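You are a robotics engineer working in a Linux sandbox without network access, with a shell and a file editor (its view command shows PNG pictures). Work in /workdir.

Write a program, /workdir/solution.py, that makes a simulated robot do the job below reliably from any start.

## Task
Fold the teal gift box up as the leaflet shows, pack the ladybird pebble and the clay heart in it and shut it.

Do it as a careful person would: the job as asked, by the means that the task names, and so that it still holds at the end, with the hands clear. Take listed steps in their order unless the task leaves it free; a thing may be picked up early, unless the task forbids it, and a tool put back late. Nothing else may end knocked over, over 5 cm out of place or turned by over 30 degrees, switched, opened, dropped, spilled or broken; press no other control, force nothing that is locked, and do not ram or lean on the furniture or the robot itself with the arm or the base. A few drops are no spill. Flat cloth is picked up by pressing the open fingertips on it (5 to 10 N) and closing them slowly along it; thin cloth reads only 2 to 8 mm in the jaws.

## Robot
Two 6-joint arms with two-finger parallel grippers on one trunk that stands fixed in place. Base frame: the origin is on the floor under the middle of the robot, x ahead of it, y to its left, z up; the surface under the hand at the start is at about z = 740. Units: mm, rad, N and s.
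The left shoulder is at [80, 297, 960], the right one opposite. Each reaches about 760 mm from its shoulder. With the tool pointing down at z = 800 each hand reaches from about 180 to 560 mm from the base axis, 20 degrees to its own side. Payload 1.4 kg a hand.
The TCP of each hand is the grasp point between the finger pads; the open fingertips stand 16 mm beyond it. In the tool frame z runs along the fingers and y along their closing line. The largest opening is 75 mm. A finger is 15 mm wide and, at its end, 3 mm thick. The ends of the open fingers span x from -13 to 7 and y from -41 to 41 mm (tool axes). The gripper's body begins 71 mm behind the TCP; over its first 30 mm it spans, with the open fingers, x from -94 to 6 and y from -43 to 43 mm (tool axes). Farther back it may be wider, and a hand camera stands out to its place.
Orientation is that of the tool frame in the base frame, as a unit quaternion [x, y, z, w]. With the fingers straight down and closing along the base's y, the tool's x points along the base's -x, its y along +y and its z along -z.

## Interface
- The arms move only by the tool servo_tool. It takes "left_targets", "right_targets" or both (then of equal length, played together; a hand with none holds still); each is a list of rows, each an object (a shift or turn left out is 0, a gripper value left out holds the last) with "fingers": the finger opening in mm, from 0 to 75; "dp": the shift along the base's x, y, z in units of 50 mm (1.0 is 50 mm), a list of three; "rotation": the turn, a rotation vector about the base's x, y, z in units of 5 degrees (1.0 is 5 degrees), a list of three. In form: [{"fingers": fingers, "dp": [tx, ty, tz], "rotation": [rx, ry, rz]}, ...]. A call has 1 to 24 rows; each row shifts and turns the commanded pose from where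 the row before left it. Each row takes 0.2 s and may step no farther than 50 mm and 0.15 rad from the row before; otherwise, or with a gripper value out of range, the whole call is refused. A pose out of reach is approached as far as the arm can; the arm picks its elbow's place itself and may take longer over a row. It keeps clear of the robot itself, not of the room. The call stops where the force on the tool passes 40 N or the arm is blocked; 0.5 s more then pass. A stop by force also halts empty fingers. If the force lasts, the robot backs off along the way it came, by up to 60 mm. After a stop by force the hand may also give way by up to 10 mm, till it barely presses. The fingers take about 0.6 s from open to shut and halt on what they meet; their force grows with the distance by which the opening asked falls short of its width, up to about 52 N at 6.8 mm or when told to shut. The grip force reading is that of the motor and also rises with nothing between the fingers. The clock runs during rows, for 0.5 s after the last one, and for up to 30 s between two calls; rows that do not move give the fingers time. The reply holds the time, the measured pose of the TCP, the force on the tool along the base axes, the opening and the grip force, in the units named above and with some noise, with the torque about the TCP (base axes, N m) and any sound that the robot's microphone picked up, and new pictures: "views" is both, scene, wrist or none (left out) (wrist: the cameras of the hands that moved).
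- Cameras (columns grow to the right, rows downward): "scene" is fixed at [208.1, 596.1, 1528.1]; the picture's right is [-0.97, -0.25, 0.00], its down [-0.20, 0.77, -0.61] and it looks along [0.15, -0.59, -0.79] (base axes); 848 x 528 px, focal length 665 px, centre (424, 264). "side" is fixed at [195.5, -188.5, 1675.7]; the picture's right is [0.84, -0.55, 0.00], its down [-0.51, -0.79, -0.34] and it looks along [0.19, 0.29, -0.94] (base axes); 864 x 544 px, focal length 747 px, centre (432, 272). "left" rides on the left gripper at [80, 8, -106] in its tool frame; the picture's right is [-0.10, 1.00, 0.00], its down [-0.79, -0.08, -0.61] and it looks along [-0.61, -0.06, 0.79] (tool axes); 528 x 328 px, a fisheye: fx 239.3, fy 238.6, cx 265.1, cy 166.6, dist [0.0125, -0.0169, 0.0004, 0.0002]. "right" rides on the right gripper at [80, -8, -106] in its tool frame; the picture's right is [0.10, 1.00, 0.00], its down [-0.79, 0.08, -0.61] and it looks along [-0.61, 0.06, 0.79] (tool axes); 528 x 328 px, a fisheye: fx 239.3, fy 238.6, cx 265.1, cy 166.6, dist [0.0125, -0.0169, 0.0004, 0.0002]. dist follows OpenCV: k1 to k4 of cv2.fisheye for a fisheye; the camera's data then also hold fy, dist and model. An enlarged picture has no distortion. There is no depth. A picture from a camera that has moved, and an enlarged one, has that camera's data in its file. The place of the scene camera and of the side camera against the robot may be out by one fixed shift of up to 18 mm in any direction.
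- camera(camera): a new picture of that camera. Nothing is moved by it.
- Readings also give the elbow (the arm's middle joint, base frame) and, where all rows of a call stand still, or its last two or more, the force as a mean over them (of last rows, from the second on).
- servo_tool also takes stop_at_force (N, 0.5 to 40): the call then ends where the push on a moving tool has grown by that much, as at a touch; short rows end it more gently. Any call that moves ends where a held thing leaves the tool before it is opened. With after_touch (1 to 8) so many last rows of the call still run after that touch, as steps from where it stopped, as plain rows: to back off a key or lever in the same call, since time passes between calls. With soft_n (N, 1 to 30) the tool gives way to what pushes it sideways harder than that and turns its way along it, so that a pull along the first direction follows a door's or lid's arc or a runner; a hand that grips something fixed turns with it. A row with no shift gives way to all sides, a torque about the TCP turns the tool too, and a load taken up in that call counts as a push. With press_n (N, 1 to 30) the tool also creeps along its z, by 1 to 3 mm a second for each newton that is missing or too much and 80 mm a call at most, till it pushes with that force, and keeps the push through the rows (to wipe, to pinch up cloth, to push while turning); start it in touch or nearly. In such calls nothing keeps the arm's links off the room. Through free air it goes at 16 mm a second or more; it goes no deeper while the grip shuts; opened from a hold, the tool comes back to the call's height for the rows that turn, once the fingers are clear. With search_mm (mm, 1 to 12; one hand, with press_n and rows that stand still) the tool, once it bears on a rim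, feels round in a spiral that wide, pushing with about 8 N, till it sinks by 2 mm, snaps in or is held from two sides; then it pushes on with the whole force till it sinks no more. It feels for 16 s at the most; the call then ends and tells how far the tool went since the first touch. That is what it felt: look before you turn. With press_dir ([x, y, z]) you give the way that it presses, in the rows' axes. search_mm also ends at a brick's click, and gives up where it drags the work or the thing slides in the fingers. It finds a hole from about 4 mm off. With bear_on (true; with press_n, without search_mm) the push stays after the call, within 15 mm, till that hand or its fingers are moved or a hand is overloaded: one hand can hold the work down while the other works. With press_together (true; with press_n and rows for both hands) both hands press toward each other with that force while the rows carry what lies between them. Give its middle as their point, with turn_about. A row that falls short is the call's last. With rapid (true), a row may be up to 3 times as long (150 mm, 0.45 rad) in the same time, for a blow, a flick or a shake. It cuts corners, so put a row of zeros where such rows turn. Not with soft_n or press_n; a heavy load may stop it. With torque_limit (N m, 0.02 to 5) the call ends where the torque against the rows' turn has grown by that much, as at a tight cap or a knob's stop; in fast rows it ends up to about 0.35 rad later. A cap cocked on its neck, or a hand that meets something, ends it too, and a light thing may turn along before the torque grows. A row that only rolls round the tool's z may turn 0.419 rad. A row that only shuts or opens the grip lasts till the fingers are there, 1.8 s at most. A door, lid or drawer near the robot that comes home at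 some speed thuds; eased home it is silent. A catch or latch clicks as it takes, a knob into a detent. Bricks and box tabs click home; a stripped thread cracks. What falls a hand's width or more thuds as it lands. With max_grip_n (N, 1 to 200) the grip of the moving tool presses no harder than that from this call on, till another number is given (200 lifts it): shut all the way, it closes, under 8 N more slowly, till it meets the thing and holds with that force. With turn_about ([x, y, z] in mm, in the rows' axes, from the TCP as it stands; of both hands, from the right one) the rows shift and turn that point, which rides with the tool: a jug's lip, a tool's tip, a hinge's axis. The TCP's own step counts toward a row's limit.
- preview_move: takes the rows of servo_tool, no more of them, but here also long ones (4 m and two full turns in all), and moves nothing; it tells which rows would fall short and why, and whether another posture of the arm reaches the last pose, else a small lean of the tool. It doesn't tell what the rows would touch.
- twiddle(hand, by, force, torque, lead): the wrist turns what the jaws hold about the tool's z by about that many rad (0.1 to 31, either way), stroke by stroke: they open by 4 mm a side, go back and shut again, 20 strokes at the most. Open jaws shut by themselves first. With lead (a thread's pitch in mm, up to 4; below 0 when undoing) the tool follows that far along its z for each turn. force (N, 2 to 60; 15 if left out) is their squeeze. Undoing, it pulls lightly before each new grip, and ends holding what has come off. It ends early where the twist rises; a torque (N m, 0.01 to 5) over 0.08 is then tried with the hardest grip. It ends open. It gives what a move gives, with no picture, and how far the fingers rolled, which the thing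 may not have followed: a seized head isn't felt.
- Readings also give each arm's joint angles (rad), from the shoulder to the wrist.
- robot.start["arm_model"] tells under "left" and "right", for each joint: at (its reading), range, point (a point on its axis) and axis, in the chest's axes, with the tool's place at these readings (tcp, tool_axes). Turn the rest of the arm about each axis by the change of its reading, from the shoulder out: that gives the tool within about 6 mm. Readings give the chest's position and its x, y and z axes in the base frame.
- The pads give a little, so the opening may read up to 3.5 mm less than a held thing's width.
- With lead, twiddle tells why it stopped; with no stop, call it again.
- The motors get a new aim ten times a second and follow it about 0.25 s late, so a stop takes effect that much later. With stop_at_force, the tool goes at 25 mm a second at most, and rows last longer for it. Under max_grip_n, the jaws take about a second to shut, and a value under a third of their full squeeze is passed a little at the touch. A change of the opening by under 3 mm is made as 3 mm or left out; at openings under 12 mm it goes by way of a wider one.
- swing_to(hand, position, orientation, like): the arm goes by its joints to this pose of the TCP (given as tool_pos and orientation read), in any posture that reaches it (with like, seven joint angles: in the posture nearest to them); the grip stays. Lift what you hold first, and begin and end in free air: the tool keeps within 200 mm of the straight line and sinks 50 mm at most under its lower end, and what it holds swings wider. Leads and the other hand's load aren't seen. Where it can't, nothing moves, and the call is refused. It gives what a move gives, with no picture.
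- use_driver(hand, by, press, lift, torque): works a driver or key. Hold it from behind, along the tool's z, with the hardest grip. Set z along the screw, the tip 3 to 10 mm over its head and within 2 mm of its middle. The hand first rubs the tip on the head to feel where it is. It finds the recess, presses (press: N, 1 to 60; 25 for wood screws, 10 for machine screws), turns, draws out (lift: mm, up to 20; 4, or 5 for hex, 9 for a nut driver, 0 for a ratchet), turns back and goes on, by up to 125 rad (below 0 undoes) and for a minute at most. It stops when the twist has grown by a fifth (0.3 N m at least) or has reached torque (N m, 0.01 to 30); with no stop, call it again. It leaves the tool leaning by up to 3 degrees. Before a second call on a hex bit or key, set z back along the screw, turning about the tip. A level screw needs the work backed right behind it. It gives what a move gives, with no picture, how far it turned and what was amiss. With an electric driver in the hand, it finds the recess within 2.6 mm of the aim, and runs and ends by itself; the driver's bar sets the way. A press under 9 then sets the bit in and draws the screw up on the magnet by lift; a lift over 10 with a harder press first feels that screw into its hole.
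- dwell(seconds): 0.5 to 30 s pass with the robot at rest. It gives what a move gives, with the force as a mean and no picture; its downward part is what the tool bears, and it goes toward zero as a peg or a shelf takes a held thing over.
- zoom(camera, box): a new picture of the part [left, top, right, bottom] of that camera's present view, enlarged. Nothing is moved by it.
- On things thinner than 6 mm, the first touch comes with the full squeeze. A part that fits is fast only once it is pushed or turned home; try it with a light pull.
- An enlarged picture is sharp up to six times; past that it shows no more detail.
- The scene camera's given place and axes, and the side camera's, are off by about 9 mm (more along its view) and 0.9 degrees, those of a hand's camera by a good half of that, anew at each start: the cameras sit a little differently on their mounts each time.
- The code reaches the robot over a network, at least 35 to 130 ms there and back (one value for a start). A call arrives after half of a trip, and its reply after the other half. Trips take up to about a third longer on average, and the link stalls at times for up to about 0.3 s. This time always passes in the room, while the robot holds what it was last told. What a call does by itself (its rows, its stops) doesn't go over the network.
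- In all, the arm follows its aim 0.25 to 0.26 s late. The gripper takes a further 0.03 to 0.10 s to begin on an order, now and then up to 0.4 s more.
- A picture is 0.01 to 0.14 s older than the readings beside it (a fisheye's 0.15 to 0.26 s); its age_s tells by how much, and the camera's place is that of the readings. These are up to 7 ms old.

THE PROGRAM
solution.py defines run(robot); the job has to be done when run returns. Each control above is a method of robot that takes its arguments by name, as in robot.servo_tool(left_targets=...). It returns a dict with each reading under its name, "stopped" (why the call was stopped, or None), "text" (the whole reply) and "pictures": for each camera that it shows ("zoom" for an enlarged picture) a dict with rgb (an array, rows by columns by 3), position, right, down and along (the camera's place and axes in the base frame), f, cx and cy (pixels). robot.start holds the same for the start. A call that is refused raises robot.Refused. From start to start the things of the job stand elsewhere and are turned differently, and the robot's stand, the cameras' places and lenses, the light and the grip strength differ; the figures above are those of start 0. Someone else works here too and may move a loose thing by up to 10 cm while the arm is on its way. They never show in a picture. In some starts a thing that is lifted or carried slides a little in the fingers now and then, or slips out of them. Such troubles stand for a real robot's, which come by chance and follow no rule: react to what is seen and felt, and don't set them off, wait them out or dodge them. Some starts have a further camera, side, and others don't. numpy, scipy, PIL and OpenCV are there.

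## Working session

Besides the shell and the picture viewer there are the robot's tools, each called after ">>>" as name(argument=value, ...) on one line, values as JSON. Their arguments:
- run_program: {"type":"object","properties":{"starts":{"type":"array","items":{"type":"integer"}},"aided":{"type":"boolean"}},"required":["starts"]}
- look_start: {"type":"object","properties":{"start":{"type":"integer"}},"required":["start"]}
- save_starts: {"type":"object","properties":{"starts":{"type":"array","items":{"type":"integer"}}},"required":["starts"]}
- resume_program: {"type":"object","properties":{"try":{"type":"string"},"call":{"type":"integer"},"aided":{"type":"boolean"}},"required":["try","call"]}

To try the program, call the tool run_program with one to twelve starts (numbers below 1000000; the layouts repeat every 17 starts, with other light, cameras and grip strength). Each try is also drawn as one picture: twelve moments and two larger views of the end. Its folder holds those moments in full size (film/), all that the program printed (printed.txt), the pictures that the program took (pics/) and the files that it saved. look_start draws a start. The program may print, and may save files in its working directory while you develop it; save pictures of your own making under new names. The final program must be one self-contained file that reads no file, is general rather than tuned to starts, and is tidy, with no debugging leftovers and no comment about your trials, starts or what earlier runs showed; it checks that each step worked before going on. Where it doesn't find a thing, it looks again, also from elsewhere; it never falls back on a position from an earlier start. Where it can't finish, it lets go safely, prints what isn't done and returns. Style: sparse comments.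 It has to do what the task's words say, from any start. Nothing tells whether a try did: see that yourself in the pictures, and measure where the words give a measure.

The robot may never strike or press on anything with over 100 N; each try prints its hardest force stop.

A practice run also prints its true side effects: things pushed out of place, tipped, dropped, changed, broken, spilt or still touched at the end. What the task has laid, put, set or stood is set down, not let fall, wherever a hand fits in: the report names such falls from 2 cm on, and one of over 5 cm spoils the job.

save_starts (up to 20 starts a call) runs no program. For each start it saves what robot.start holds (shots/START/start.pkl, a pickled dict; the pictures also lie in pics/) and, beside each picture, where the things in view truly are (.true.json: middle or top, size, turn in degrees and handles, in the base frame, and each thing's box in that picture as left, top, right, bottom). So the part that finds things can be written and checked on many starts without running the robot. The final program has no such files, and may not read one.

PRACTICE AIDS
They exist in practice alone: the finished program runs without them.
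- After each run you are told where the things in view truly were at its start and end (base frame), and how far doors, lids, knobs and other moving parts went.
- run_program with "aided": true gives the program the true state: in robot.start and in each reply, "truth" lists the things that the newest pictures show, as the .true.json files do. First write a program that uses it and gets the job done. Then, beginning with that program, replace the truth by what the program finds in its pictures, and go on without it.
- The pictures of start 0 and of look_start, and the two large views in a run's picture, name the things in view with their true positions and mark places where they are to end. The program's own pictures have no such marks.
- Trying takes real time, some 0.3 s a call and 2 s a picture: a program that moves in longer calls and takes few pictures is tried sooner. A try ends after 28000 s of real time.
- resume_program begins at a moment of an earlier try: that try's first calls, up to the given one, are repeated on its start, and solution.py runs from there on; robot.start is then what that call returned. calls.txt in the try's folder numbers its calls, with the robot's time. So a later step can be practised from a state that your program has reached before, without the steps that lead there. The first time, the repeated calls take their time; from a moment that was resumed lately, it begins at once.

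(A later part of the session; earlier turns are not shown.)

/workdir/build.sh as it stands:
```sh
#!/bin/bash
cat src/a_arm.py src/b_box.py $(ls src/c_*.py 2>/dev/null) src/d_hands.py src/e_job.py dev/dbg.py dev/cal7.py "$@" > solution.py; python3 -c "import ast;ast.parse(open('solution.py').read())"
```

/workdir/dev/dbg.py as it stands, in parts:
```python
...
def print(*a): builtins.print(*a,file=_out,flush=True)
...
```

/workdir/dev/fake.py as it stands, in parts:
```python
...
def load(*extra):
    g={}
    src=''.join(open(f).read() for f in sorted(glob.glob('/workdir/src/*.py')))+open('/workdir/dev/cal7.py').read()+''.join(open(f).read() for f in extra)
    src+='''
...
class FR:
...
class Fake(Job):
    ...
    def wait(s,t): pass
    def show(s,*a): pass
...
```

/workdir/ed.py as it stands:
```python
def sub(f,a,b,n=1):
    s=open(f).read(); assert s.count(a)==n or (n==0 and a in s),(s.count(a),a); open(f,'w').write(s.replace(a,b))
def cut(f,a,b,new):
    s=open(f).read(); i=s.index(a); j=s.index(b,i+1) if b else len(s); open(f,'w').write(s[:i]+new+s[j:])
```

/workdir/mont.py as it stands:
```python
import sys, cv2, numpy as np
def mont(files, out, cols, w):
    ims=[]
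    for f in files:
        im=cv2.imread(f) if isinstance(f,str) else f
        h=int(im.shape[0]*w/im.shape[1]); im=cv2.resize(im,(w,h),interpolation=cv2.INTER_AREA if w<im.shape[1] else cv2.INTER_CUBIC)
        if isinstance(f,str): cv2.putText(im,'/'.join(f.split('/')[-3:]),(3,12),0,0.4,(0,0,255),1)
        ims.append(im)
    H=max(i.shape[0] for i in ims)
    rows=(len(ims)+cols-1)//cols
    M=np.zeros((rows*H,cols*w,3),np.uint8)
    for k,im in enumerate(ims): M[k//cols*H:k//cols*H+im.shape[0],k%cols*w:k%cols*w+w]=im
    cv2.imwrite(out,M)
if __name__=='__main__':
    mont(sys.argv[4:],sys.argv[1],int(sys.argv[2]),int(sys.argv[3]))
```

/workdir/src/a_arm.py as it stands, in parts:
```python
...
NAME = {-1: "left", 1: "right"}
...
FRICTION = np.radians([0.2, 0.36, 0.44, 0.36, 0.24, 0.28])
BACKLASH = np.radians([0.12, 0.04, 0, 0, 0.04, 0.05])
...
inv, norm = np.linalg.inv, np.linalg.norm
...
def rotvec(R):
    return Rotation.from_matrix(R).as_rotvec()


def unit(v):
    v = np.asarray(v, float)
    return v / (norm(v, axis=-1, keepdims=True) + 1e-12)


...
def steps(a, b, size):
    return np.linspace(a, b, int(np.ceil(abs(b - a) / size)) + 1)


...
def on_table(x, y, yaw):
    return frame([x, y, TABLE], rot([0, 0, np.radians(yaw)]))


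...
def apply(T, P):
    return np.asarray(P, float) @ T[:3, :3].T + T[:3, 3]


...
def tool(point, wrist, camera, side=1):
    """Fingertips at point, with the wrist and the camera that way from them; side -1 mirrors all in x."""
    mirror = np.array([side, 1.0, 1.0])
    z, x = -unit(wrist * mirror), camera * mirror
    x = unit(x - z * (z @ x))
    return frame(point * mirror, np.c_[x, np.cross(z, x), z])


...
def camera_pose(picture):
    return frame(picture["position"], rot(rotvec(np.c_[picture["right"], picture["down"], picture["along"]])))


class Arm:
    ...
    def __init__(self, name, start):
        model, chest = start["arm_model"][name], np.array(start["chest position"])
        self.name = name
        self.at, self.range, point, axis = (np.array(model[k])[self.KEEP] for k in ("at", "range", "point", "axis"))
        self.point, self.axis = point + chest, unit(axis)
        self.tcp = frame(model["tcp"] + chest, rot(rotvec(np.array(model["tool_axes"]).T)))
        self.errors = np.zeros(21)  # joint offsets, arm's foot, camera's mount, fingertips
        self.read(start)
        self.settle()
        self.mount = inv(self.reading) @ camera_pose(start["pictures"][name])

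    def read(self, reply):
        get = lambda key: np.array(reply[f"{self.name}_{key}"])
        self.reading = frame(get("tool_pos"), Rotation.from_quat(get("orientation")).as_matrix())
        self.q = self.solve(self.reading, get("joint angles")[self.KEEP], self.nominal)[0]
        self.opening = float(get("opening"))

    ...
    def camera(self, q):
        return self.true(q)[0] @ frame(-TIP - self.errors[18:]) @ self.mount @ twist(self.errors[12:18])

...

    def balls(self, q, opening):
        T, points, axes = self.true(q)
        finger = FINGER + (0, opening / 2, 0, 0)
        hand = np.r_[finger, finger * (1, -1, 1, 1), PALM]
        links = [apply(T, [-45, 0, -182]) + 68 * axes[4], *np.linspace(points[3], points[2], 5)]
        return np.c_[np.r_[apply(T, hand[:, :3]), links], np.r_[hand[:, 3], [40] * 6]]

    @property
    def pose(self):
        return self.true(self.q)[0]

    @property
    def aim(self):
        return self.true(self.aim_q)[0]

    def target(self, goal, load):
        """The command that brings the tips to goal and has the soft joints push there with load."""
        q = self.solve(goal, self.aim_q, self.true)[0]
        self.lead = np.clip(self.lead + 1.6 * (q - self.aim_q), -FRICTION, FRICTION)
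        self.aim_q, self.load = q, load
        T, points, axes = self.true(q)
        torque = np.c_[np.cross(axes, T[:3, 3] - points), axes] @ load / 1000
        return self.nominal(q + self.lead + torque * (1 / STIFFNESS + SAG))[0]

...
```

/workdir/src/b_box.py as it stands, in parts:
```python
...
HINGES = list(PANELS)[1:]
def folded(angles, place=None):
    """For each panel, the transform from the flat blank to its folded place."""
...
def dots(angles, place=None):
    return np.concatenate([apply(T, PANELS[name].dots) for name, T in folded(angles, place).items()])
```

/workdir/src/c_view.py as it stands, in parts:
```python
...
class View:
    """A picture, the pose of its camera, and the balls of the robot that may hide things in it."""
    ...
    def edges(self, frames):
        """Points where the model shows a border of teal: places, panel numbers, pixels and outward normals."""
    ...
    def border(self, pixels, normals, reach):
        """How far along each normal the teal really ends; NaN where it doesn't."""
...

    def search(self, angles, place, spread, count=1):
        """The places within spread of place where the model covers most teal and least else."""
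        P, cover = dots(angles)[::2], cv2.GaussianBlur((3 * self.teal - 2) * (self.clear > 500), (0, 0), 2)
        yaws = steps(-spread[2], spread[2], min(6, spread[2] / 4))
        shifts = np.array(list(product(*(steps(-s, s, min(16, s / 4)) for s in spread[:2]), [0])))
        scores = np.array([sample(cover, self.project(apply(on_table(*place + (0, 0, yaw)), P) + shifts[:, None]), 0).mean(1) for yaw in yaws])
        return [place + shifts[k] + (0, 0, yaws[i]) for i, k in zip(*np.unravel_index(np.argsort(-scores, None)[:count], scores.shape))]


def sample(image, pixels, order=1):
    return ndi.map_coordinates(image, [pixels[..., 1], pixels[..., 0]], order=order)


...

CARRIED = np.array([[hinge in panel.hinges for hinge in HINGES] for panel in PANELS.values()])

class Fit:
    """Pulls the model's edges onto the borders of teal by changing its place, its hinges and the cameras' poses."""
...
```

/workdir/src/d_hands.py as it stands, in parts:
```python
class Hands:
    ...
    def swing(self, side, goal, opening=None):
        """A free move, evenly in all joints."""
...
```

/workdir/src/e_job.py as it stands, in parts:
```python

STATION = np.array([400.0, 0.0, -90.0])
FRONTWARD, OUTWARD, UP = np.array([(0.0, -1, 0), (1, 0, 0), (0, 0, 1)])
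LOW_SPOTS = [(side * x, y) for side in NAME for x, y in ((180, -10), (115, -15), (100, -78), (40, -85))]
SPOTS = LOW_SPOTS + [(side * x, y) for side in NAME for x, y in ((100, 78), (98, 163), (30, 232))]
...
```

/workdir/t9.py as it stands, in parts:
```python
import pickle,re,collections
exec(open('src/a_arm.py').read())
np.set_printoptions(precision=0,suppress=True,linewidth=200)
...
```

>>> run_program(starts=[0,1,4,8,10,11,16], aided=true)

```text
start 0: the program ran to its end; ended at 114 s after 87 calls; force stops 0; side effects: none; picture: runs/092_start0/film.png
truly, at the start (base frame, mm): teal gift box middle [275.0, 98.0, 741.0], turned -55.0 degrees; ladybird pebble middle [363.0, 325.0, 751.0], turned -64.0 degrees; teal gift box inside top [279.0, 100.0, 743.0], turned -55.0 degrees; clay heart middle [402.0, -165.0, 748.0], turned -148.0 degrees; teal gift box right front ear middle [269.0, -30.0, 741.0], turned to -0.0 degrees (shut 90.0, open 0.0); teal gift box right outer wall middle [340.0, 4.0, 741.0], turned to -0.0 degrees (shut 90.0, open 0.0); teal gift box right wall top middle [360.0, -24.0, 741.0], turned to -0.0 degrees (shut 90.0, open 0.0); teal gift box right inner wall middle [379.0, -51.0, 741.0], turned to -0.0 degrees (shut 90.0, open 0.0); teal gift box front wall middle [210.0, 53.0, 741.0], turned to 0.0 degrees (shut 90.0, open 0.0); teal gift box left back ear middle [282.0, 225.0, 741.0], turned to 0.0 degrees (shut 90.0, open 0.0); teal gift box left lid wing middle [351.0, 265.0, 741.0], turned to 0.0 degrees (shut 90.0, open 0.0); teal gift box right back ear middle [397.0, 59.0, 741.0], turned to 0.0 degrees (shut 90.0, open 0.0); teal gift box left outer wall middle [210.0, 191.0, 741.0], turned to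 -0.0 degrees (shut 90.0, open 0.0); teal gift box back wall middle [341.0, 143.0, 741.0], turned to -0.0 degrees (shut 90.0, open 0.0); teal gift box lid middle [405.0, 188.0, 741.0], turned to -0.0 degrees (shut 90.0, open 0.0); teal gift box left wall top middle [191.0, 219.0, 741.0], turned to -0.0 degrees (shut 90.0, open 0.0)
truly, at the end (base frame, mm): teal gift box middle [275.0, 98.0, 741.0], turned -55.0 degrees; ladybird pebble middle [363.0, 325.0, 751.0], turned -64.0 degrees; teal gift box inside top [279.0, 100.0, 743.0], turned -55.0 degrees; clay heart middle [402.0, -165.0, 748.0], turned -148.0 degrees; teal gift box left lid wing middle [351.0, 265.0, 741.0], turned to 0.0 degrees (shut 90.0, open 0.0); white one-by-four window frame middle [272.0, -443.0, 761.0], turned 93.0 degrees; pink two-by-three brick middle [424.0, -435.0, 752.0], turned -88.0 degrees; teal gift box left back ear middle [282.0, 225.0, 741.0], turned to 0.0 degrees (shut 90.0, open 0.0); orange three-by-eight building plate middle [349.0, -475.0, 745.0], turned 89.0 degrees; teal gift box lid middle [405.0, 188.0, 741.0], turned to -0.0 degrees (shut 90.0, open 0.0); teal gift box tuck flap middle [466.0, 230.0, 741.0], turned to -0.0 degrees (shut 90.0, open 0.0); light blue two-by-four brick middle [487.0, -444.0, 752.0], turned -87.0 degrees; teal gift box left wall top middle [191.0, 219.0, 741.0], turned to -0.0 degrees (shut 90.0, open 0.0); teal gift box back wall middle [341.0, 143.0, 741.0], turned to -0.0 degrees (shut 90.0, open 0.0); teal gift box left inner wall middle [172.0, 246.0, 741.0], turned to -0.0 degrees (shut 90.0, open 0.0); pink two-by-three brick middle [423.0, -513.0, 752.0], turned 89.0 degrees
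truly, parts that move: teal gift box right front ear turns from 90 (shut) to 0 (open) degrees: -0 at the start, -0 to -0 on the way, -0 at the end; teal gift box right outer wall turns from 90 (shut) to 0 (open) degrees: -0 at the start, -0 to -0 on the way, -0 at the end; teal gift box right wall top turns from 90 (shut) to 0 (open) degrees: -0 at the start, -0 to -0 on the way, -0 at the end; teal gift box right inner wall turns from 90 (shut) to 0 (open) degrees: -0 at the start, -0 to -0 on the way, -0 at the end; teal gift box front wall turns from 90 (shut) to 0 (open) degrees: 0 at the start, 0 to 0 on the way, 0 at the end; teal gift box left back ear turns from 90 (shut) to 0 (open) degrees: 0 at the start, 0 to 0 on the way, 0 at the end; teal gift box left lid wing turns from 90 (shut) to 0 (open) degrees: 0 at the start, 0 to 0 on the way, 0 at the end; teal gift box right back ear turns from 90 (shut) to 0 (open) degrees: 0 at the start, 0 to 0 on the way, 0 at the end

start 1: the program ran to its end; ended at 118 s after 87 calls; force stops 0; side effects: none; picture: runs/092_start1/film.png
truly, at the start (base frame, mm): teal gift box middle [481.0, 57.0, 741.0], turned -110.0 degrees; ladybird pebble middle [652.0, 219.0, 751.0], turned -163.0 degrees; teal gift box inside top [485.0, 56.0, 743.0], turned -110.0 degrees; clay heart middle [507.0, -321.0, 748.0], turned -128.0 degrees; teal gift box left front ear middle [442.0, 179.0, 741.0], turned to -0.0 degrees (shut 90.0, open 0.0); teal gift box right inner wall middle [419.0, -113.0, 741.0], turned to -0.0 degrees (shut 90.0, open 0.0); teal gift box front wall middle [406.0, 84.0, 741.0], turned to 0.0 degrees (shut 90.0, open 0.0); teal gift box right wall top middle [430.0, -82.0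, 741.0], turned to -0.0 degrees (shut 90.0, open 0.0); teal gift box right front ear middle [373.0, -12.0, 741.0], turned to -0.0 degrees (shut 90.0, open 0.0); teal gift box right outer wall middle [442.0, -50.0, 741.0], turned to -0.0 degrees (shut 90.0, open 0.0); teal gift box left outer wall middle [520.0, 164.0, 741.0], turned to -0.0 degrees (shut 90.0, open 0.0); teal gift box left wall top middle [531.0, 196.0, 741.0], turned to -0.0 degrees (shut 90.0, open 0.0); teal gift box left inner wall middle [542.0, 227.0, 741.0], turned to -0.0 degrees (shut 90.0, open 0.0); teal gift box right back ear middle [520.0, -65.0, 741.0], turned to 0.0 degrees (shut 90.0, open 0.0); teal gift box left back ear middle [589.0, 126.0, 741.0], turned to 0.0 degrees (shut 90.0, open 0.0); teal gift box back wall middle [556.0, 30.0, 741.0], turned to -0.0 degrees (shut 90.0, open 0.0)
truly, at the end (base frame, mm): teal gift box middle [481.0, 57.0, 741.0], turned -110.0 degrees; ladybird pebble middle [652.0, 219.0, 751.0], turned -163.0 degrees; teal gift box inside top [485.0, 56.0, 743.0], turned -110.0 degrees; clay heart middle [507.0, -321.0, 748.0], turned -128.0 degrees; white one-by-four window frame middle [422.0, -493.0, 761.0], turned 93.0 degrees; teal gift box left front ear middle [442.0, 179.0, 741.0], turned to -0.0 degrees (shut 90.0, open 0.0); teal gift box left inner wall middle [542.0, 227.0, 741.0], turned to -0.0 degrees (shut 90.0, open 0.0); teal gift box right inner wall middle [419.0, -113.0, 741.0], turned to -0.0 degrees (shut 90.0, open 0.0); teal gift box left wall top middle [531.0, 196.0, 741.0], turned to -0.0 degrees (shut 90.0, open 0.0); black one-by-two brick middle [418.0, -574.0, 752.0], turned -88.0 degrees; orange three-by-eight building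 plate middle [499.0, -525.0, 745.0], turned 89.0 degrees; teal gift box left outer wall middle [520.0, 164.0, 741.0], turned to -0.0 degrees (shut 90.0, open 0.0); teal gift box front wall middle [406.0, 84.0, 741.0], turned to 0.0 degrees (shut 90.0, open 0.0); teal gift box right wall top middle [430.0, -82.0, 741.0], turned to -0.0 degrees (shut 90.0, open 0.0); pink two-by-three brick middle [574.0, -485.0, 752.0], turned -88.0 degrees; teal gift box right outer wall middle [442.0, -50.0, 741.0], turned to -0.0 degrees (shut 90.0, open 0.0)
truly, parts that move: teal gift box left front ear turns from 90 (shut) to 0 (open) degrees: -0 at the start, -0 to -0 on the way, -0 at the end; teal gift box right inner wall turns from 90 (shut) to 0 (open) degrees: -0 at the start, -0 to -0 on the way, -0 at the end; teal gift box front wall turns from 90 (shut) to 0 (open) degrees: 0 at the start, 0 to 0 on the way, 0 at the end; teal gift box right wall top turns from 90 (shut) to 0 (open) degrees: -0 at the start, -0 to -0 on the way, -0 at the end; teal gift box right front ear turns from 90 (shut) to 0 (open) degrees: -0 at the start, -0 to -0 on the way, -0 at the end; teal gift box right outer wall turns from 90 (shut) to 0 (open) degrees: -0 at the start, -0 to -0 on the way, -0 at the end; teal gift box left outer wall turns from 90 (shut) to 0 (open) degrees: -0 at the start, -0 to -0 on the way, -0 at the end; teal gift box left wall top turns from 90 (shut) to 0 (open) degrees: -0 at the start, -0 to -0 on the way, -0 at the end

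start 4: the program ran to its end; ended at 120 s after 87 calls; force stops 0; side effects: none; picture: runs/092_start4/film.png
truly, at the start (base frame, mm): teal gift box middle [445.0, -62.0, 741.0], turned 13.0 degrees; ladybird pebble middle [404.0, 245.0, 751.0], turned 39.0 degrees; teal gift box inside top [445.0, -58.0, 743.0], turned 13.0 degrees; clay heart middle [579.0, -266.0, 748.0], turned -120.0 degrees; white one-by-four window frame middle [372.0, -493.0, 761.0], turned 93.0 degrees; teal gift box left lid wing middle [319.0, 70.0, 741.0], turned to 0.0 degrees (shut 90.0, open 0.0); black one-by-two brick middle [368.0, -574.0, 752.0], turned -88.0 degrees; teal gift box left back ear middle [329.0, -8.0, 741.0], turned to 0.0 degrees (shut 90.0, open 0.0); teal gift box lid middle [410.0, 92.0, 741.0], turned to -0.0 degrees (shut 90.0, open 0.0); teal gift box tuck flap middle [394.0, 164.0, 741.0], turned to -0.0 degrees (shut 90.0, open 0.0); teal gift box back wall middle [428.0, 16.0, 741.0], turned to -0.0 degrees (shut 90.0, open 0.0); orange three-by-eight building plate middle [449.0, -525.0, 745.0], turned 89.0 degrees; teal gift box left outer wall middle [334.0, -87.0, 741.0], turned to -0.0 degrees (shut 90.0, open 0.0); teal gift box left wall top middle [301.0, -95.0, 741.0], turned to -0.0 degrees (shut 90.0, open 0.0); teal gift box left inner wall middle [269.0, -102.0, 741.0], turned to -0.0 degrees (shut 90.0, open 0.0); teal gift box right lid wing middle [502.0, 112.0, 741.0], turned to 0.0 degrees (shut 90.0, open 0.0)
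truly, at the end (base frame, mm): teal gift box middle [445.0, -62.0, 741.0], turned 13.0 degrees; ladybird pebble middle [404.0, 245.0, 751.0], turned 39.0 degrees; teal gift box inside top [445.0, -58.0, 743.0], turned 13.0 degrees; clay heart middle [579.0, -266.0, 748.0], turned -120.0 degrees; white one-by-four window frame middle [372.0, -493.0, 761.0], turned 93.0 degrees; teal gift box left front ear middle [364.0, -161.0, 741.0], turned to -0.0 degrees (shut 90.0, open 0.0); teal gift box tuck flap middle [394.0, 164.0, 741.0], turned to -0.0 degrees (shut 90.0, open 0.0); orange three-by-eight building plate middle [449.0, -525.0, 745.0], turned 89.0 degrees; teal gift box front wall middle [463.0, -139.0, 741.0], turned to 0.0 degrees (shut 90.0, open 0.0); pink two-by-three brick middle [524.0, -485.0, 752.0], turned -88.0 degrees; black one-by-two brick middle [368.0, -574.0, 752.0], turned -88.0 degrees; teal gift box left wall top middle [301.0, -95.0, 741.0], turned to -0.0 degrees (shut 90.0, open 0.0); teal gift box left inner wall middle [269.0, -102.0, 741.0], turned to -0.0 degrees (shut 90.0, open 0.0); teal gift box left outer wall middle [334.0, -87.0, 741.0], turned to -0.0 degrees (shut 90.0, open 0.0); teal gift box lid middle [410.0, 92.0, 741.0], turned to -0.0 degrees (shut 90.0, open 0.0); teal gift box left lid wing middle [319.0, 70.0, 741.0], turned to 0.0 degrees (shut 90.0, open 0.0)
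truly, parts that move: teal gift box left lid wing turns from 90 (shut) to 0 (open) degrees: 0 at the start, 0 to 0 on the way, 0 at the end; teal gift box left back ear turns from 90 (shut) to 0 (open) degrees: 0 at the start, 0 to 0 on the way, 0 at the end; teal gift box lid turns from 90 (shut) to 0 (open) degrees: -0 at the start, -0 to -0 on the way, -0 at the end; teal gift box tuck flap turns from 90 (shut) to 0 (open) degrees: -0 at the start, -0 to -0 on the way, -0 at the end; teal gift box back wall turns from 90 (shut) to 0 (open) degrees: -0 at the start, -0 to -0 on the way, -0 at the end; teal gift box left outer wall turns from 90 (shut) to 0 (open) degrees: -0 at the start, -0 to -0 on the way, -0 at the end; teal gift box left wall top turns from 90 (shut) to 0 (open) degrees: -0 at the start, -0 to -0 on the way, -0 at the end; teal gift box left inner wall turns from 90 (shut) to 0 (open) degrees: -0 at the start, -0 to -0 on the way, -0 at the end

start 8: the program ran to its end; ended at 113 s after 87 calls; force stops 0; side effects: none; picture: runs/092_start8/film.png
truly, at the start (base frame, mm): teal gift box middle [309.0, -129.0, 741.0], turned -100.0 degrees; ladybird pebble middle [437.0, 144.0, 751.0], turned -143.0 degrees; teal gift box inside top [313.0, -130.0, 743.0], turned -100.0 degrees; clay heart middle [444.0, -338.0, 748.0], turned 18.0 degrees; teal gift box right outer wall middle [289.0, -241.0, 741.0], turned to -0.0 degrees (shut 90.0, open 0.0); teal gift box right back ear middle [368.0, -243.0, 741.0], turned to 0.0 degrees (shut 90.0, open 0.0); teal gift box right wall top middle [283.0, -274.0, 741.0], turned to -0.0 degrees (shut 90.0, open 0.0); teal gift box right inner wall middle [277.0, -307.0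, 741.0], turned to -0.0 degrees (shut 90.0, open 0.0); teal gift box right front ear middle [214.0, -214.0, 741.0], turned to -0.0 degrees (shut 90.0, open 0.0); mercury ball middle [323.0, 563.0, 773.0], turned -170.0 degrees; teal gift box back wall middle [388.0, -143.0, 741.0], turned to -0.0 degrees (shut 90.0, open 0.0); teal gift box right lid wing middle [447.0, -250.0, 741.0], turned to 0.0 degrees (shut 90.0, open 0.0); teal gift box front wall middle [232.0, -115.0, 741.0], turned to 0.0 degrees (shut 90.0, open 0.0); teal gift box lid middle [464.0, -157.0, 741.0], turned to -0.0 degrees (shut 90.0, open 0.0); neptune ball middle [473.0, 563.0, 781.0], turned -170.0 degrees; teal gift box left back ear middle [404.0, -44.0, 741.0], turned to 0.0 degrees (shut 90.0, open 0.0)
truly, at the end (base frame, mm): teal gift box middle [309.0, -129.0, 741.0], turned -100.0 degrees; ladybird pebble middle [437.0, 144.0, 751.0], turned -143.0 degrees; teal gift box inside top [313.0, -130.0, 743.0], turned -100.0 degrees; clay heart middle [444.0, -338.0, 748.0], turned 18.0 degrees; teal gift box right inner wall middle [277.0, -307.0, 741.0], turned to -0.0 degrees (shut 90.0, open 0.0); teal gift box right wall top middle [283.0, -274.0, 741.0], turned to -0.0 degrees (shut 90.0, open 0.0); teal gift box right back ear middle [368.0, -243.0, 741.0], turned to 0.0 degrees (shut 90.0, open 0.0); teal gift box right outer wall middle [289.0, -241.0, 741.0], turned to -0.0 degrees (shut 90.0, open 0.0); teal gift box right lid wing middle [447.0, -250.0, 741.0], turned to 0.0 degrees (shut 90.0, open 0.0); teal gift box right front ear middle [214.0, -214.0, 741.0], turned to -0.0 degrees (shut 90.0, open 0.0); mercury ball middle [323.0, 563.0, 773.0], turned -170.0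 degrees; teal gift box back wall middle [388.0, -143.0, 741.0], turned to -0.0 degrees (shut 90.0, open 0.0); teal gift box lid middle [464.0, -157.0, 741.0], turned to -0.0 degrees (shut 90.0, open 0.0); neptune ball middle [473.0, 563.0, 781.0], turned -170.0 degrees; teal gift box front wall middle [232.0, -115.0, 741.0], turned to 0.0 degrees (shut 90.0, open 0.0); teal gift box tuck flap middle [537.0, -171.0, 741.0], turned to -0.0 degrees (shut 90.0, open 0.0)
truly, parts that move: teal gift box right outer wall turns from 90 (shut) to 0 (open) degrees: -0 at the start, -0 to -0 on the way, -0 at the end; teal gift box right back ear turns from 90 (shut) to 0 (open) degrees: 0 at the start, 0 to 0 on the way, 0 at the end; teal gift box right wall top turns from 90 (shut) to 0 (open) degrees: -0 at the start, -0 to -0 on the way, -0 at the end; teal gift box right inner wall turns from 90 (shut) to 0 (open) degrees: -0 at the start, -0 to -0 on the way, -0 at the end; teal gift box right front ear turns from 90 (shut) to 0 (open) degrees: -0 at the start, -0 to -0 on the way, -0 at the end; teal gift box back wall turns from 90 (shut) to 0 (open) degrees: -0 at the start, -0 to -0 on the way, -0 at the end; teal gift box right lid wing turns from 90 (shut) to 0 (open) degrees: 0 at the start, 0 to 0 on the way, 0 at the end; teal gift box front wall turns from 90 (shut) to 0 (open) degrees: 0 at the start, 0 to 0 on the way, 0 at the end

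start 10: the program ran to its end; ended at 117 s after 87 calls; force stops 0; side effects: none; picture: runs/092_start10/film.png
truly, at the start (base frame, mm): teal gift box middle [509.0, -59.0, 741.0], turned 89.0 degrees; ladybird pebble middle [409.0, 195.0, 751.0], turned -150.0 degrees; teal gift box inside top [505.0, -59.0, 743.0], turned 89.0 degrees; clay heart middle [355.0, -268.0, 748.0], turned -180.0 degrees; teal gift box left lid wing middle [351.0, -151.0, 741.0], turned to 0.0 degrees (shut 90.0, open 0.0); teal gift box right lid wing middle [353.0, 37.0, 741.0], turned to 0.0 degrees (shut 90.0, open 0.0); teal gift box left back ear middle [430.0, -159.0, 741.0], turned to 0.0 degrees (shut 90.0, open 0.0); teal gift box right back ear middle [432.0, 43.0, 741.0], turned to 0.0 degrees (shut 90.0, open 0.0); teal gift box lid middle [352.0, -57.0, 741.0], turned to -0.0 degrees (shut 90.0, open 0.0); teal gift box tuck flap middle [278.0, -56.0, 741.0], turned to -0.0 degrees (shut 90.0, open 0.0); teal gift box left wall top middle [508.0, -207.0, 741.0], turned to -0.0 degrees (shut 90.0, open 0.0); teal gift box left inner wall middle [507.0, -240.0, 741.0], turned to -0.0 degrees (shut 90.0, open 0.0); teal gift box left outer wall middle [508.0, -173.0, 741.0], turned to -0.0 degrees (shut 90.0, open 0.0); teal gift box back wall middle [430.0, -58.0, 741.0], turned to -0.0 degrees (shut 90.0, open 0.0); teal gift box right inner wall middle [511.0, 122.0, 741.0], turned to -0.0 degrees (shut 90.0, open 0.0); teal gift box right wall top middle [511.0, 89.0, 741.0], turned to -0.0 degrees (shut 90.0, open 0.0)
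truly, at the end (base frame, mm): teal gift box middle [509.0, -59.0, 741.0], turned 89.0 degrees; ladybird pebble middle [409.0, 195.0, 751.0], turned -150.0 degrees; teal gift box inside top [505.0, -59.0, 743.0], turned 89.0 degrees; clay heart middle [355.0, -268.0, 748.0], turned -180.0 degrees; teal gift box left lid wing middle [351.0, -151.0, 741.0], turned to 0.0 degrees (shut 90.0, open 0.0); teal gift box left inner wall middle [507.0, -240.0, 741.0], turned to -0.0 degrees (shut 90.0, open 0.0); teal gift box left back ear middle [430.0, -159.0, 741.0], turned to 0.0 degrees (shut 90.0, open 0.0); mercury ball middle [373.0, 563.0, 773.0], turned -170.0 degrees; teal gift box left wall top middle [508.0, -207.0, 741.0], turned to -0.0 degrees (shut 90.0, open 0.0); teal gift box left outer wall middle [508.0, -173.0, 741.0], turned to -0.0 degrees (shut 90.0, open 0.0); white one-by-four window frame middle [322.0, -593.0, 761.0], turned 93.0 degrees; neptune ball middle [523.0, 563.0, 781.0], turned -170.0 degrees; teal gift box right inner wall middle [511.0, 122.0, 741.0], turned to -0.0 degrees (shut 90.0, open 0.0); teal gift box lid middle [352.0, -57.0, 741.0], turned to -0.0 degrees (shut 90.0, open 0.0); painting block middle [448.0, 595.0, 750.0], turned -90.0 degrees; teal gift box tuck flap middle [278.0, -56.0, 741.0], turned to -0.0 degrees (shut 90.0, open 0.0)
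truly, parts that move: teal gift box left lid wing turns from 90 (shut) to 0 (open) degrees: 0 at the start, 0 to 0 on the way, 0 at the end; teal gift box right lid wing turns from 90 (shut) to 0 (open) degrees: 0 at the start, 0 to 0 on the way, 0 at the end; teal gift box left back ear turns from 90 (shut) to 0 (open) degrees: 0 at the start, 0 to 0 on the way, 0 at the end; teal gift box right back ear turns from 90 (shut) to 0 (open) degrees: 0 at the start, 0 to 0 on the way, 0 at the end; teal gift box lid turns from 90 (shut) to 0 (open) degrees: -0 at the start, -0 to -0 on the way, -0 at the end; teal gift box tuck flap turns from 90 (shut) to 0 (open) degrees: -0 at the start, -0 to -0 on the way, -0 at the end; teal gift box left wall top turns from 90 (shut) to 0 (open) degrees: -0 at the start, -0 to -0 on the way, -0 at the end; teal gift box left inner wall turns from 90 (shut) to 0 (open) degrees: -0 at the start, -0 to -0 on the way, -0 at the end

start 11: the program ran to its end; ended at 116 s after 87 calls; force stops 0; side effects: none; picture: runs/092_start11/film.png
truly, at the start (base frame, mm): teal gift box middle [487.0, 58.0, 741.0], turned -80.0 degrees; ladybird pebble middle [484.0, 374.0, 751.0], turned 109.0 degrees; teal gift box inside top [491.0, 59.0, 743.0], turned -80.0 degrees; clay heart middle [560.0, -196.0, 748.0], turned -106.0 degrees; black one-by-two brick middle [468.0, -474.0, 752.0], turned -88.0 degrees; white one-by-four window frame middle [472.0, -393.0, 761.0], turned 93.0 degrees; orange three-by-eight building plate middle [549.0, -425.0, 745.0], turned 89.0 degrees; pink two-by-three brick middle [623.0, -463.0, 752.0], turned 89.0 degrees; pink two-by-three brick middle [624.0, -385.0, 752.0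], turned -88.0 degrees; white two-by-three brick middle [689.0, -480.0, 752.0], turned 93.0 degrees; white two-by-three brick middle [688.0, -562.0, 752.0], turned 88.0 degrees; light blue two-by-four brick middle [687.0, -394.0, 752.0], turned -87.0 degrees; teal gift box left inner wall middle [456.0, 236.0, 741.0], turned to -0.0 degrees (shut 90.0, open 0.0); teal gift box right inner wall middle [518.0, -120.0, 741.0], turned to -0.0 degrees (shut 90.0, open 0.0)
truly, at the end (base frame, mm): teal gift box middle [487.0, 58.0, 741.0], turned -80.0 degrees; ladybird pebble middle [484.0, 374.0, 751.0], turned 109.0 degrees; teal gift box inside top [491.0, 59.0, 743.0], turned -80.0 degrees; clay heart middle [560.0, -196.0, 748.0], turned -106.0 degrees; white one-by-four window frame middle [472.0, -393.0, 761.0], turned 93.0 degrees; teal gift box left inner wall middle [456.0, 236.0, 741.0], turned to -0.0 degrees (shut 90.0, open 0.0); black one-by-two brick middle [468.0, -474.0, 752.0], turned -88.0 degrees; teal gift box left wall top middle [462.0, 204.0, 741.0], turned to -0.0 degrees (shut 90.0, open 0.0); teal gift box left front ear middle [393.0, 144.0, 741.0], turned to -0.0 degrees (shut 90.0, open 0.0); teal gift box left outer wall middle [468.0, 170.0, 741.0], turned to -0.0 degrees (shut 90.0, open 0.0); orange three-by-eight building plate middle [549.0, -425.0, 745.0], turned 89.0 degrees; teal gift box left back ear middle [547.0, 171.0, 741.0], turned to 0.0 degrees (shut 90.0, open 0.0); teal gift box right inner wall middle [518.0, -120.0, 741.0], turned to -0.0 degrees (shut 90.0, open 0.0); pink two-by-three brick middle [624.0, -385.0, 752.0], turned -88.0 degrees; teal gift box right front ear middle [428.0, -55.0, 741.0], turned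 to -0.0 degrees (shut 90.0, open 0.0); teal gift box front wall middle [409.0, 44.0, 741.0], turned to 0.0 degrees (shut 90.0, open 0.0)
truly, parts that move: teal gift box left inner wall turns from 90 (shut) to 0 (open) degrees: -0 at the start, -0 to -0 on the way, -0 at the end; teal gift box right inner wall turns from 90 (shut) to 0 (open) degrees: -0 at the start, -0 to -0 on the way, -0 at the end; teal gift box left wall top turns from 90 (shut) to 0 (open) degrees: -0 at the start, -0 to -0 on the way, -0 at the end; teal gift box left front ear turns from 90 (shut) to 0 (open) degrees: -0 at the start, -0 to -0 on the way, -0 at the end; teal gift box left outer wall turns from 90 (shut) to 0 (open) degrees: -0 at the start, -0 to -0 on the way, -0 at the end; teal gift box left back ear turns from 90 (shut) to 0 (open) degrees: 0 at the start, 0 to 0 on the way, 0 at the end; teal gift box front wall turns from 90 (shut) to 0 (open) degrees: 0 at the start, 0 to 0 on the way, 0 at the end; teal gift box right front ear turns from 90 (shut) to 0 (open) degrees: -0 at the start, -0 to -0 on the way, -0 at the end

start 16: the program ran to its end; ended at 117 s after 87 calls; force stops 0; side effects: none; picture: runs/092_start16/film.png
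truly, at the start (base frame, mm): teal gift box middle [510.0, 73.0, 741.0], turned 116.0 degrees; ladybird pebble middle [507.0, 266.0, 751.0], turned 7.0 degrees; teal gift box inside top [506.0, 71.0, 743.0], turned 116.0 degrees; clay heart middle [466.0, -190.0, 748.0], turned -73.0 degrees; white one-by-four window frame middle [422.0, -493.0, 761.0], turned 93.0 degrees; mercury ball middle [473.0, 663.0, 773.0], turned -170.0 degrees; black one-by-two brick middle [418.0, -574.0, 752.0], turned -88.0 degrees; orange three-by-eight building plate middle [499.0, -525.0, 745.0], turned 89.0 degrees; painting block middle [548.0, 695.0, 750.0], turned -90.0 degrees; pink two-by-three brick middle [574.0, -485.0, 752.0], turned -88.0 degrees; neptune ball middle [623.0, 663.0, 781.0], turned -170.0 degrees; pink two-by-three brick middle [574.0, -562.0, 752.0], turned 89.0 degrees; teal gift box right inner wall middle [431.0, 235.0, 741.0], turned to -0.0 degrees (shut 90.0, open 0.0); light blue two-by-four brick middle [638.0, -493.0, 752.0], turned -87.0 degrees; teal gift box right wall top middle [445.0, 206.0, 741.0], turned to -0.0 degrees (shut 90.0, open 0.0); white two-by-three brick middle [639.0, -579.0, 752.0], turned 93.0 degrees
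truly, at the end (base frame, mm): teal gift box middle [510.0, 73.0, 741.0], turned 116.0 degrees; ladybird pebble middle [507.0, 266.0, 751.0], turned 7.0 degrees; teal gift box inside top [506.0, 71.0, 743.0], turned 116.0 degrees; clay heart middle [466.0, -190.0, 748.0], turned -73.0 degrees; teal gift box right inner wall middle [431.0, 235.0, 741.0], turned to -0.0 degrees (shut 90.0, open 0.0); white one-by-four window frame middle [422.0, -493.0, 761.0], turned 93.0 degrees; teal gift box right wall top middle [445.0, 206.0, 741.0], turned to -0.0 degrees (shut 90.0, open 0.0); teal gift box right outer wall middle [460.0, 175.0, 741.0], turned to -0.0 degrees (shut 90.0, open 0.0); teal gift box right back ear middle [395.0, 130.0, 741.0], turned to 0.0 degrees (shut 90.0, open 0.0); teal gift box right front ear middle [535.0, 198.0, 741.0], turned to -0.0 degrees (shut 90.0, open 0.0); black one-by-two brick middle [418.0, -574.0, 752.0], turned -88.0 degrees; orange three-by-eight building plate middle [499.0, -525.0, 745.0], turned 89.0 degrees; teal gift box right lid wing middle [327.0, 89.0, 741.0], turned to 0.0 degrees (shut 90.0, open 0.0); teal gift box left lid wing middle [410.0, -81.0, 741.0], turned to 0.0 degrees (shut 90.0, open 0.0); pink two-by-three brick middle [574.0, -485.0, 752.0], turned -88.0 degrees; teal gift box tuck flap middle [302.0, -29.0, 741.0], turned to -0.0 degrees (shut 90.0, open 0.0)
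truly, parts that move: teal gift box right inner wall turns from 90 (shut) to 0 (open) degrees: -0 at the start, -0 to -0 on the way, -0 at the end; teal gift box right wall top turns from 90 (shut) to 0 (open) degrees: -0 at the start, -0 to -0 on the way, -0 at the end; teal gift box right outer wall turns from 90 (shut) to 0 (open) degrees: -0 at the start, -0 to -0 on the way, -0 at the end; teal gift box right back ear turns from 90 (shut) to 0 (open) degrees: 0 at the start, 0 to 0 on the way, 0 at the end; teal gift box right front ear turns from 90 (shut) to 0 (open) degrees: -0 at the start, -0 to -0 on the way, -0 at the end; teal gift box right lid wing turns from 90 (shut) to 0 (open) degrees: 0 at the start, 0 to 0 on the way, 0 at the end; teal gift box back wall turns from 90 (shut) to 0 (open) degrees: -0 at the start, -0 to -0 on the way, -0 at the end; teal gift box left lid wing turns from 90 (shut) to 0 (open) degrees: 0 at the start, 0 to 0 on the way, 0 at the end
```

```bash
cd /workdir; tail -n 3 runs/09[2-8]*/out.txt; python3 mont.py v/m.png 5 370 $(ls runs/096*/pics/*left.png | tail -13) $(ls runs/096*/pics/*scene.png | tail -1)
```

```text
==> runs/092_start0/out.txt <==
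87 t=114 end [275.0, 98.0, 741.0] -55.0 0 

==> runs/092_start1/out.txt <==
87 t=118 end [481.0, 57.0, 741.0] -110.0 0 

==> runs/092_start10/out.txt <==
87 t=117 end [509.0, -59.0, 741.0] 89.0 0 

==> runs/092_start11/out.txt <==
87 t=116 end [487.0, 58.0, 741.0] -80.0 0 

==> runs/092_start16/out.txt <==
87 t=117 end [510.0, 73.0, 741.0] 116.0 0 

==> runs/092_start4/out.txt <==
87 t=120 end [445.0, -62.0, 741.0] 13.0 0 

==> runs/092_start8/out.txt <==
87 t=113 end [309.0, -129.0, 741.0] -100.0 0 ls: cannot access 'runs/096*/pics/*left.png': No such file or directory
ls: cannot access 'runs/096*/pics/*scene.png': No such file or directory
Traceback (most recent call last):
  File "/workdir/mont.py", line 15, in <module>
    mont(sys.argv[4:],sys.argv[1],int(sys.argv[2]),int(sys.argv[3]))
    ~~~~^^^^^^^^^^^^^^^^^^^^^^^^^^^^^^^^^^^^^^^^^^^^^^^^^^^^^^^^^^^^
  File "/workdir/mont.py", line 9, in mont
    H=max(i.shape[0] for i in ims)
ValueError: max() iterable argument is empty
```

View /workdir/v/m.png

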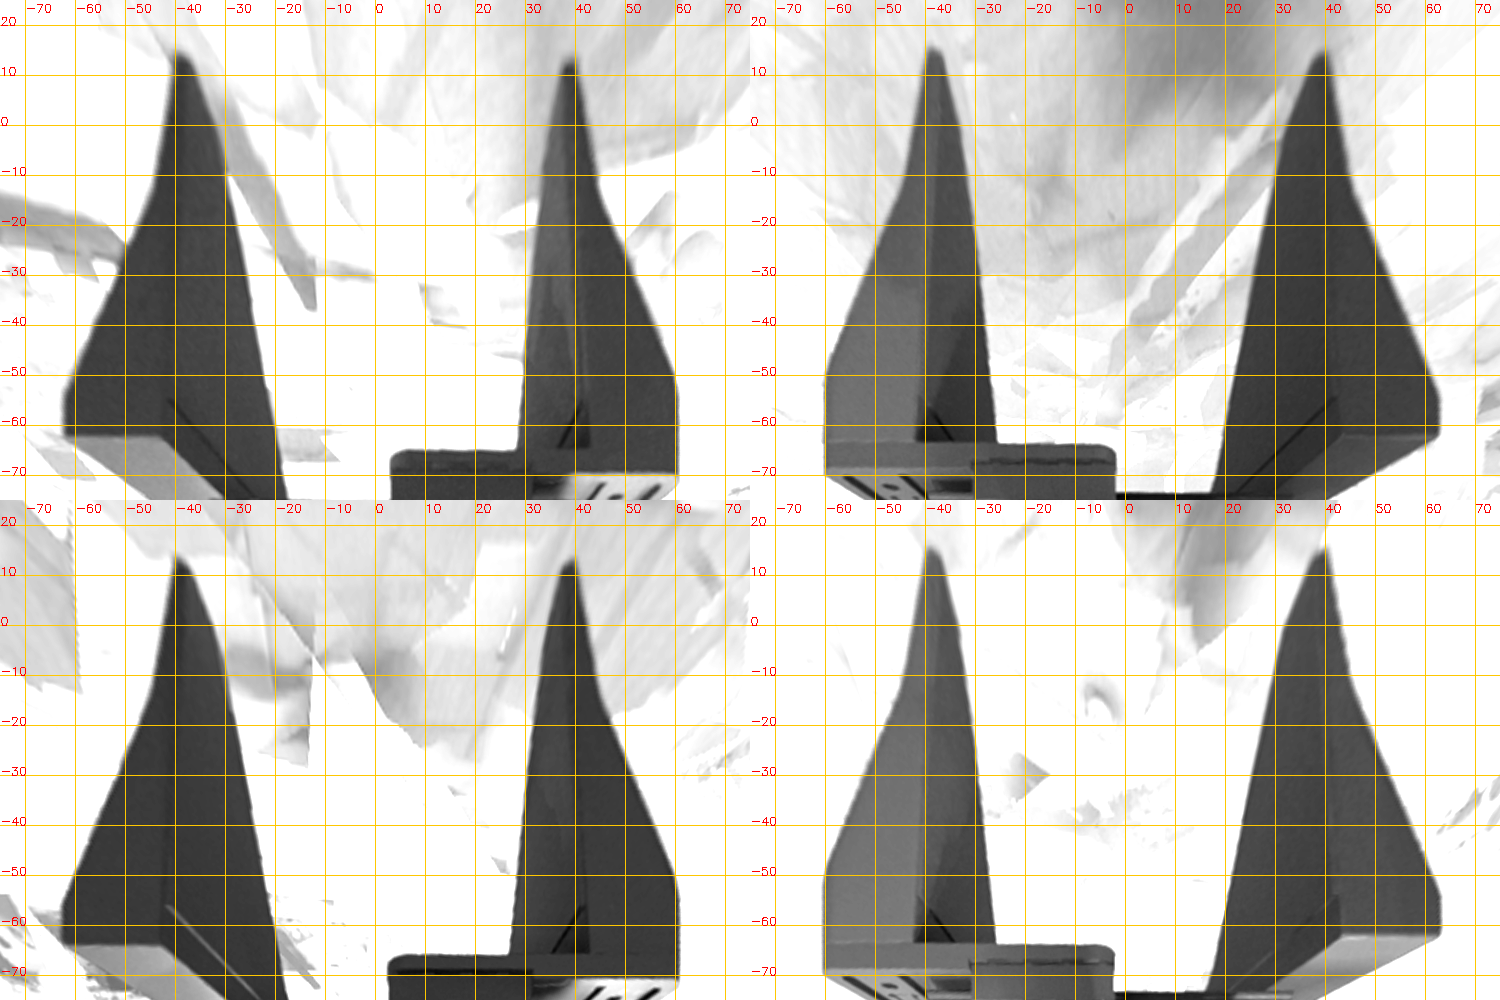

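```bash
cd /workdir && git init -q . 2>/dev/null; python3 - <<'E'
from ed import *
f='src/c_view.py'
cut(f,'\n    def search(self','\n\ndef sample','')
sub(f,'CARRIED = ','''def search(views, angles, place, spread, count=1):
    """The places within spread of place where the model covers most teal and least else."""
    P, scores = dots(angles)[::3], 0
    yaws = steps(-spread[2], spread[2], min(7, spread[2] / 3))
    shifts = np.array(list(product(*(steps(-s, s, min(20, s / 5)) for s in spread[:2]), [0])))
    for view in views:
        cover = cv2.GaussianBlur((2 * view.teal - 1) * (view.clear > 500), (0, 0), 2)
        scores += np.array([sample(cover, view.project(apply(on_table(*place + (0, 0, yaw)), P) + shifts[:, None]), 0).mean(1) for yaw in yaws])
    return [place + shifts[k] + (0, 0, yaws[i]) for i, k in zip(*np.unravel_index(np.argsort(-scores, None)[:count], scores.shape))]


CARRIED = ''')
f='src/a_arm.py'
sub(f,'    def target(self','''    @property
    def links(self):
        return self.q - BACKLASH * self.lead / FRICTION

    def target(self''')
f='src/e_job.py'
sub(f,'''STATION = np.array([400.0, 0.0, -90.0])
FRONTWARD, OUTWARD, UP = np.array([(0.0, -1, 0), (1, 0, 0), (0, 0, 1)])
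''','')
E
cat > src/d_sight.py <<'E'


STATION = np.array([400.0, 0.0, -90.0])
FRONTWARD, OUTWARD, UP = np.array([(0.0, -1, 0), (1, 0, 0), (0, 0, 1)])
LOOKOUTS = [
    ((150, -30, 200), UP, OUTWARD), ((70, 70, 90), UP, OUTWARD), ((50, -70, 80), (0, 0.2, 1), OUTWARD),
    ((60, 0, 110), (0.5, -0.1, 1), OUTWARD), ((50, 0, 90), (0.2, -0.6, 1), OUTWARD), ((150, -40, 80), (0, -0.1, 1), FRONTWARD),
    ((80, 0, 90), (1, 0, 1), FRONTWARD), ((70, 0, 90), (1, -0.1, 1), (-1, -0.2, 0)), ((60, 20, 90), (0.6, -0.7, 1), (-0.8, -1, 0)),
    ((60, 0, 100), (0, -0.6, 1), FRONTWARD), ((100, -40, 90), (-0.4, -0.15, 1), FRONTWARD), ((230, 40, 170), (0.1, -0.1, 1), (-1, -0.6, 0)),
    ((290, -100, 220), UP, FRONTWARD),
]
ARM_SPREAD = np.repeat([0.01, 0.03, 5, 0.012, 5, 0.007, 1], 3)
# Points on the outline of the wide open fingers, from the fingertips, with their normals.
FINGER_EDGE = np.array([(5.5, s * y, z, 0, s * ny, nz) for s in NAME for y, z, ny, nz in
                        [(38.8, 0, 0, 1)] + [(40.2 + d / 7, -d, 1, 0.14) for d in (6, 14, 22)] + [(44.2 + 0.395 * d, -28 - d, 1, 0.4) for d in (8, 18, 28)]])


class Eyes(Hands):
    """Calibrates the arms on the flat blank and keeps track of things with the hands' cameras."""

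    def view(self, side):
        arm = self.arms[side]
        picture = self.robot.camera(camera=arm.name)["pictures"][arm.name]
        pose = arm.camera(arm.links) @ inv(arm.reading @ arm.mount) @ camera_pose(picture)
        balls = np.concatenate([a.balls(a.q, a.opening) for a in self.arms.values()])
        return View(picture, pose, balls[norm(balls[:, :3] - pose[:3, 3], axis=1) > 70])

    def look_around(self):
        shots = []
        for side in NAME:
            self.swing(side, inv(self.box) @ on_table(*STATION) @ tool(*LOOKOUTS[-1], side), 75)
        for side, lookout in product(NAME, LOOKOUTS):
            self.swing(side, inv(self.box) @ on_table(*STATION) @ tool(*lookout, side))
            self.wait(0.5)
            shots.append((self.arms[side], self.arms[side].links, self.view(side)))
        return shots

    @staticmethod
    def finger_marks(arm, views):
        """Finds the fingers' outline in a hand's pictures; gives a function that tells how far the model is off it."""
        def project(P):
            return views[0].project(apply(views[0].pose @ inv(arm.camera(arm.q)) @ arm.pose, P))

        pixels, s = project(FINGER_EDGE[:, :3]), np.arange(-6, 6, 0.2)
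        normals = unit(project(FINGER_EDGE[:, :3] + FINGER_EDGE[:, 3:]) - pixels)
        light = sample(np.sort([view.rgb.max(2) for view in views], 0)[-3], pixels[:, None] + s[:, None] * normals[:, None])
        marks = pixels + normals * s[5:-5][(light[:, 10:] - light[:, :-10]).argmax(1), None]
        return lambda: np.sum((project(FINGER_EDGE[:, :3]) - marks) * normals, 1)

    def calibrate(self, shots):
        """Finds the blank and the arms' errors together; tells which share of the pictures agree with the result."""
        self.place = search([shots[k + len(LOOKOUTS) * i][2] for k in (0, 3) for i in (0, 1)], self.angles, STATION, (220, 260, 180))[0]
        fingers, rigid = [], np.zeros(3 + len(HINGES))
        for rough in (True, False):
            sights = []
            for arm, q, view in shots:
                place = search([view], self.angles, self.place, (45, 45, 8))[0] if rough else self.place
                fit = Fit([view], place, self.angles, rigid, (15, 0.07), (16, 12, 8, 5, 3) if rough else (8, 4, 2))
                if fit.share > 0.6 and fit.matched.sum() > 60:
                    spread = inv(fit.information[-6:, -6:]) + np.diag(np.repeat([0.4, 0.002], 3) ** 2)
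                    sights.append((arm, q, inv(view.pose) @ on_table(*place), inv(np.linalg.cholesky(spread))))

            def misses(x):
                self.arms[-1].errors, self.arms[1].errors = x[3:].reshape(2, -1) * ARM_SPREAD
                gaps = [(weights, seen @ inv(on_table(*x[:3])) @ arm.camera(q)) for arm, q, seen, weights in sights]
                r = np.concatenate([weights @ np.r_[D[:3, 3], rotvec(D[:3, :3])] for weights, D in gaps] + [2 * off() for off in fingers] + [[]])
                return np.r_[r / (1 + r ** 2 / 6) ** 0.3, x[3:], self.gauge(x[:3])]

            best = least_squares(misses, np.r_[self.place, self.arms[-1].errors / ARM_SPREAD, self.arms[1].errors / ARM_SPREAD], ftol=1e-4, max_nfev=25)
            agreeing = np.sum(norm(misses(best.x)[:6 * len(sights)].reshape(-1, 6), axis=1) < 6)
            self.place = best.x[:3]
            for arm, q, view in shots:
                view.pose = arm.camera(q)
            fingers = [self.finger_marks(arm, [view for a, _, view in shots if a is arm]) for arm in self.arms.values()]
            self.show("cal", len(sights), agreeing, best.fun[:6 * len(sights)].std(), best.nfev, self.place, *[f().std() for f in fingers])
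        return agreeing / len(shots)

    def gauge(self, place):
        return []
E
cat > t15.py <<'E'
import sys,time; sys.path.insert(0,'dev')
from fake import load
globals().update(load())
def replay(run):
    start,scene,D=pickle.load(open(f'runs/{run}/cal.pkl','rb')); FR.start=start; j=Fake(FR); shots=[]
    j.show=lambda *a:print(*[np.round(x,2) if not isinstance(x,str) else x for x in a])
    for i in (0,13):
      for k in [*range(2,13),1,0]:
        d=D[i+k]; a=j.arms[d['side']]
        for b in j.arms.values(): b.read(d['last'])
        a.lead=d['lead']; FR.camera=lambda camera:{'pictures':{camera:d['pic']}}
        shots.append((a,a.links,j.view(d['side'])))
    return j,shots,D[-1]['truth']
def overlay(v,frames,k=1):
    im=v.rgb[...,::-1].astype('u1').copy(); im[v.clear<500]//=2; im[v.clear<500,2]+=40; im=cv2.resize(im,None,fx=k,fy=k)
    P,o,px,n=v.edges(frames); off=v.border(px,n,3)
    for p,f in zip(px,off): cv2.circle(im,tuple(np.round(((p+.5)*k-.5)*8).astype(int).tolist()),8,(0,255,255) if abs(f)<1.5 else (0,0,255),-1,16,3)
    return im
if __name__=='__main__':
  for st in sys.argv[1:]:
    j,shots,truth=replay(f'092_start{st}'); t=time.time(); b=truth['teal gift box']
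    print(st,round(j.calibrate(shots),2),b['centre'],b['yaw'],round(time.time()-t),*[a.errors[18:] for a in j.arms.values()])
    pickle.dump((j.place,[a.errors for a in j.arms.values()]),open(f'v/c{st}.pkl','wb'))
  ims=[overlay(v,folded(j.angles,j.place),.7) for _,_,v in shots[:15]]
  cv2.imwrite('v/m.png',np.vstack([np.hstack(ims[i:i+5]) for i in range(0,15,5)]))
E
export OMP_NUM_THREADS=1 OPENBLAS_NUM_THREADS=1; python3 t15.py 0 1 4 8 11 16 10
```

```text
Traceback (most recent call last):
  File "/workdir/t15.py", line 21, in <module>
    j,shots,truth=replay(f'092_start{st}'); t=time.time(); b=truth['teal gift box']
                  ~~~~~~^^^^^^^^^^^^^^^^^^
  File "/workdir/t15.py", line 12, in replay
    shots.append((a,a.links,j.view(d['side'])))
                            ^^^^^^
AttributeError: 'Fake' object has no attribute 'view'
```

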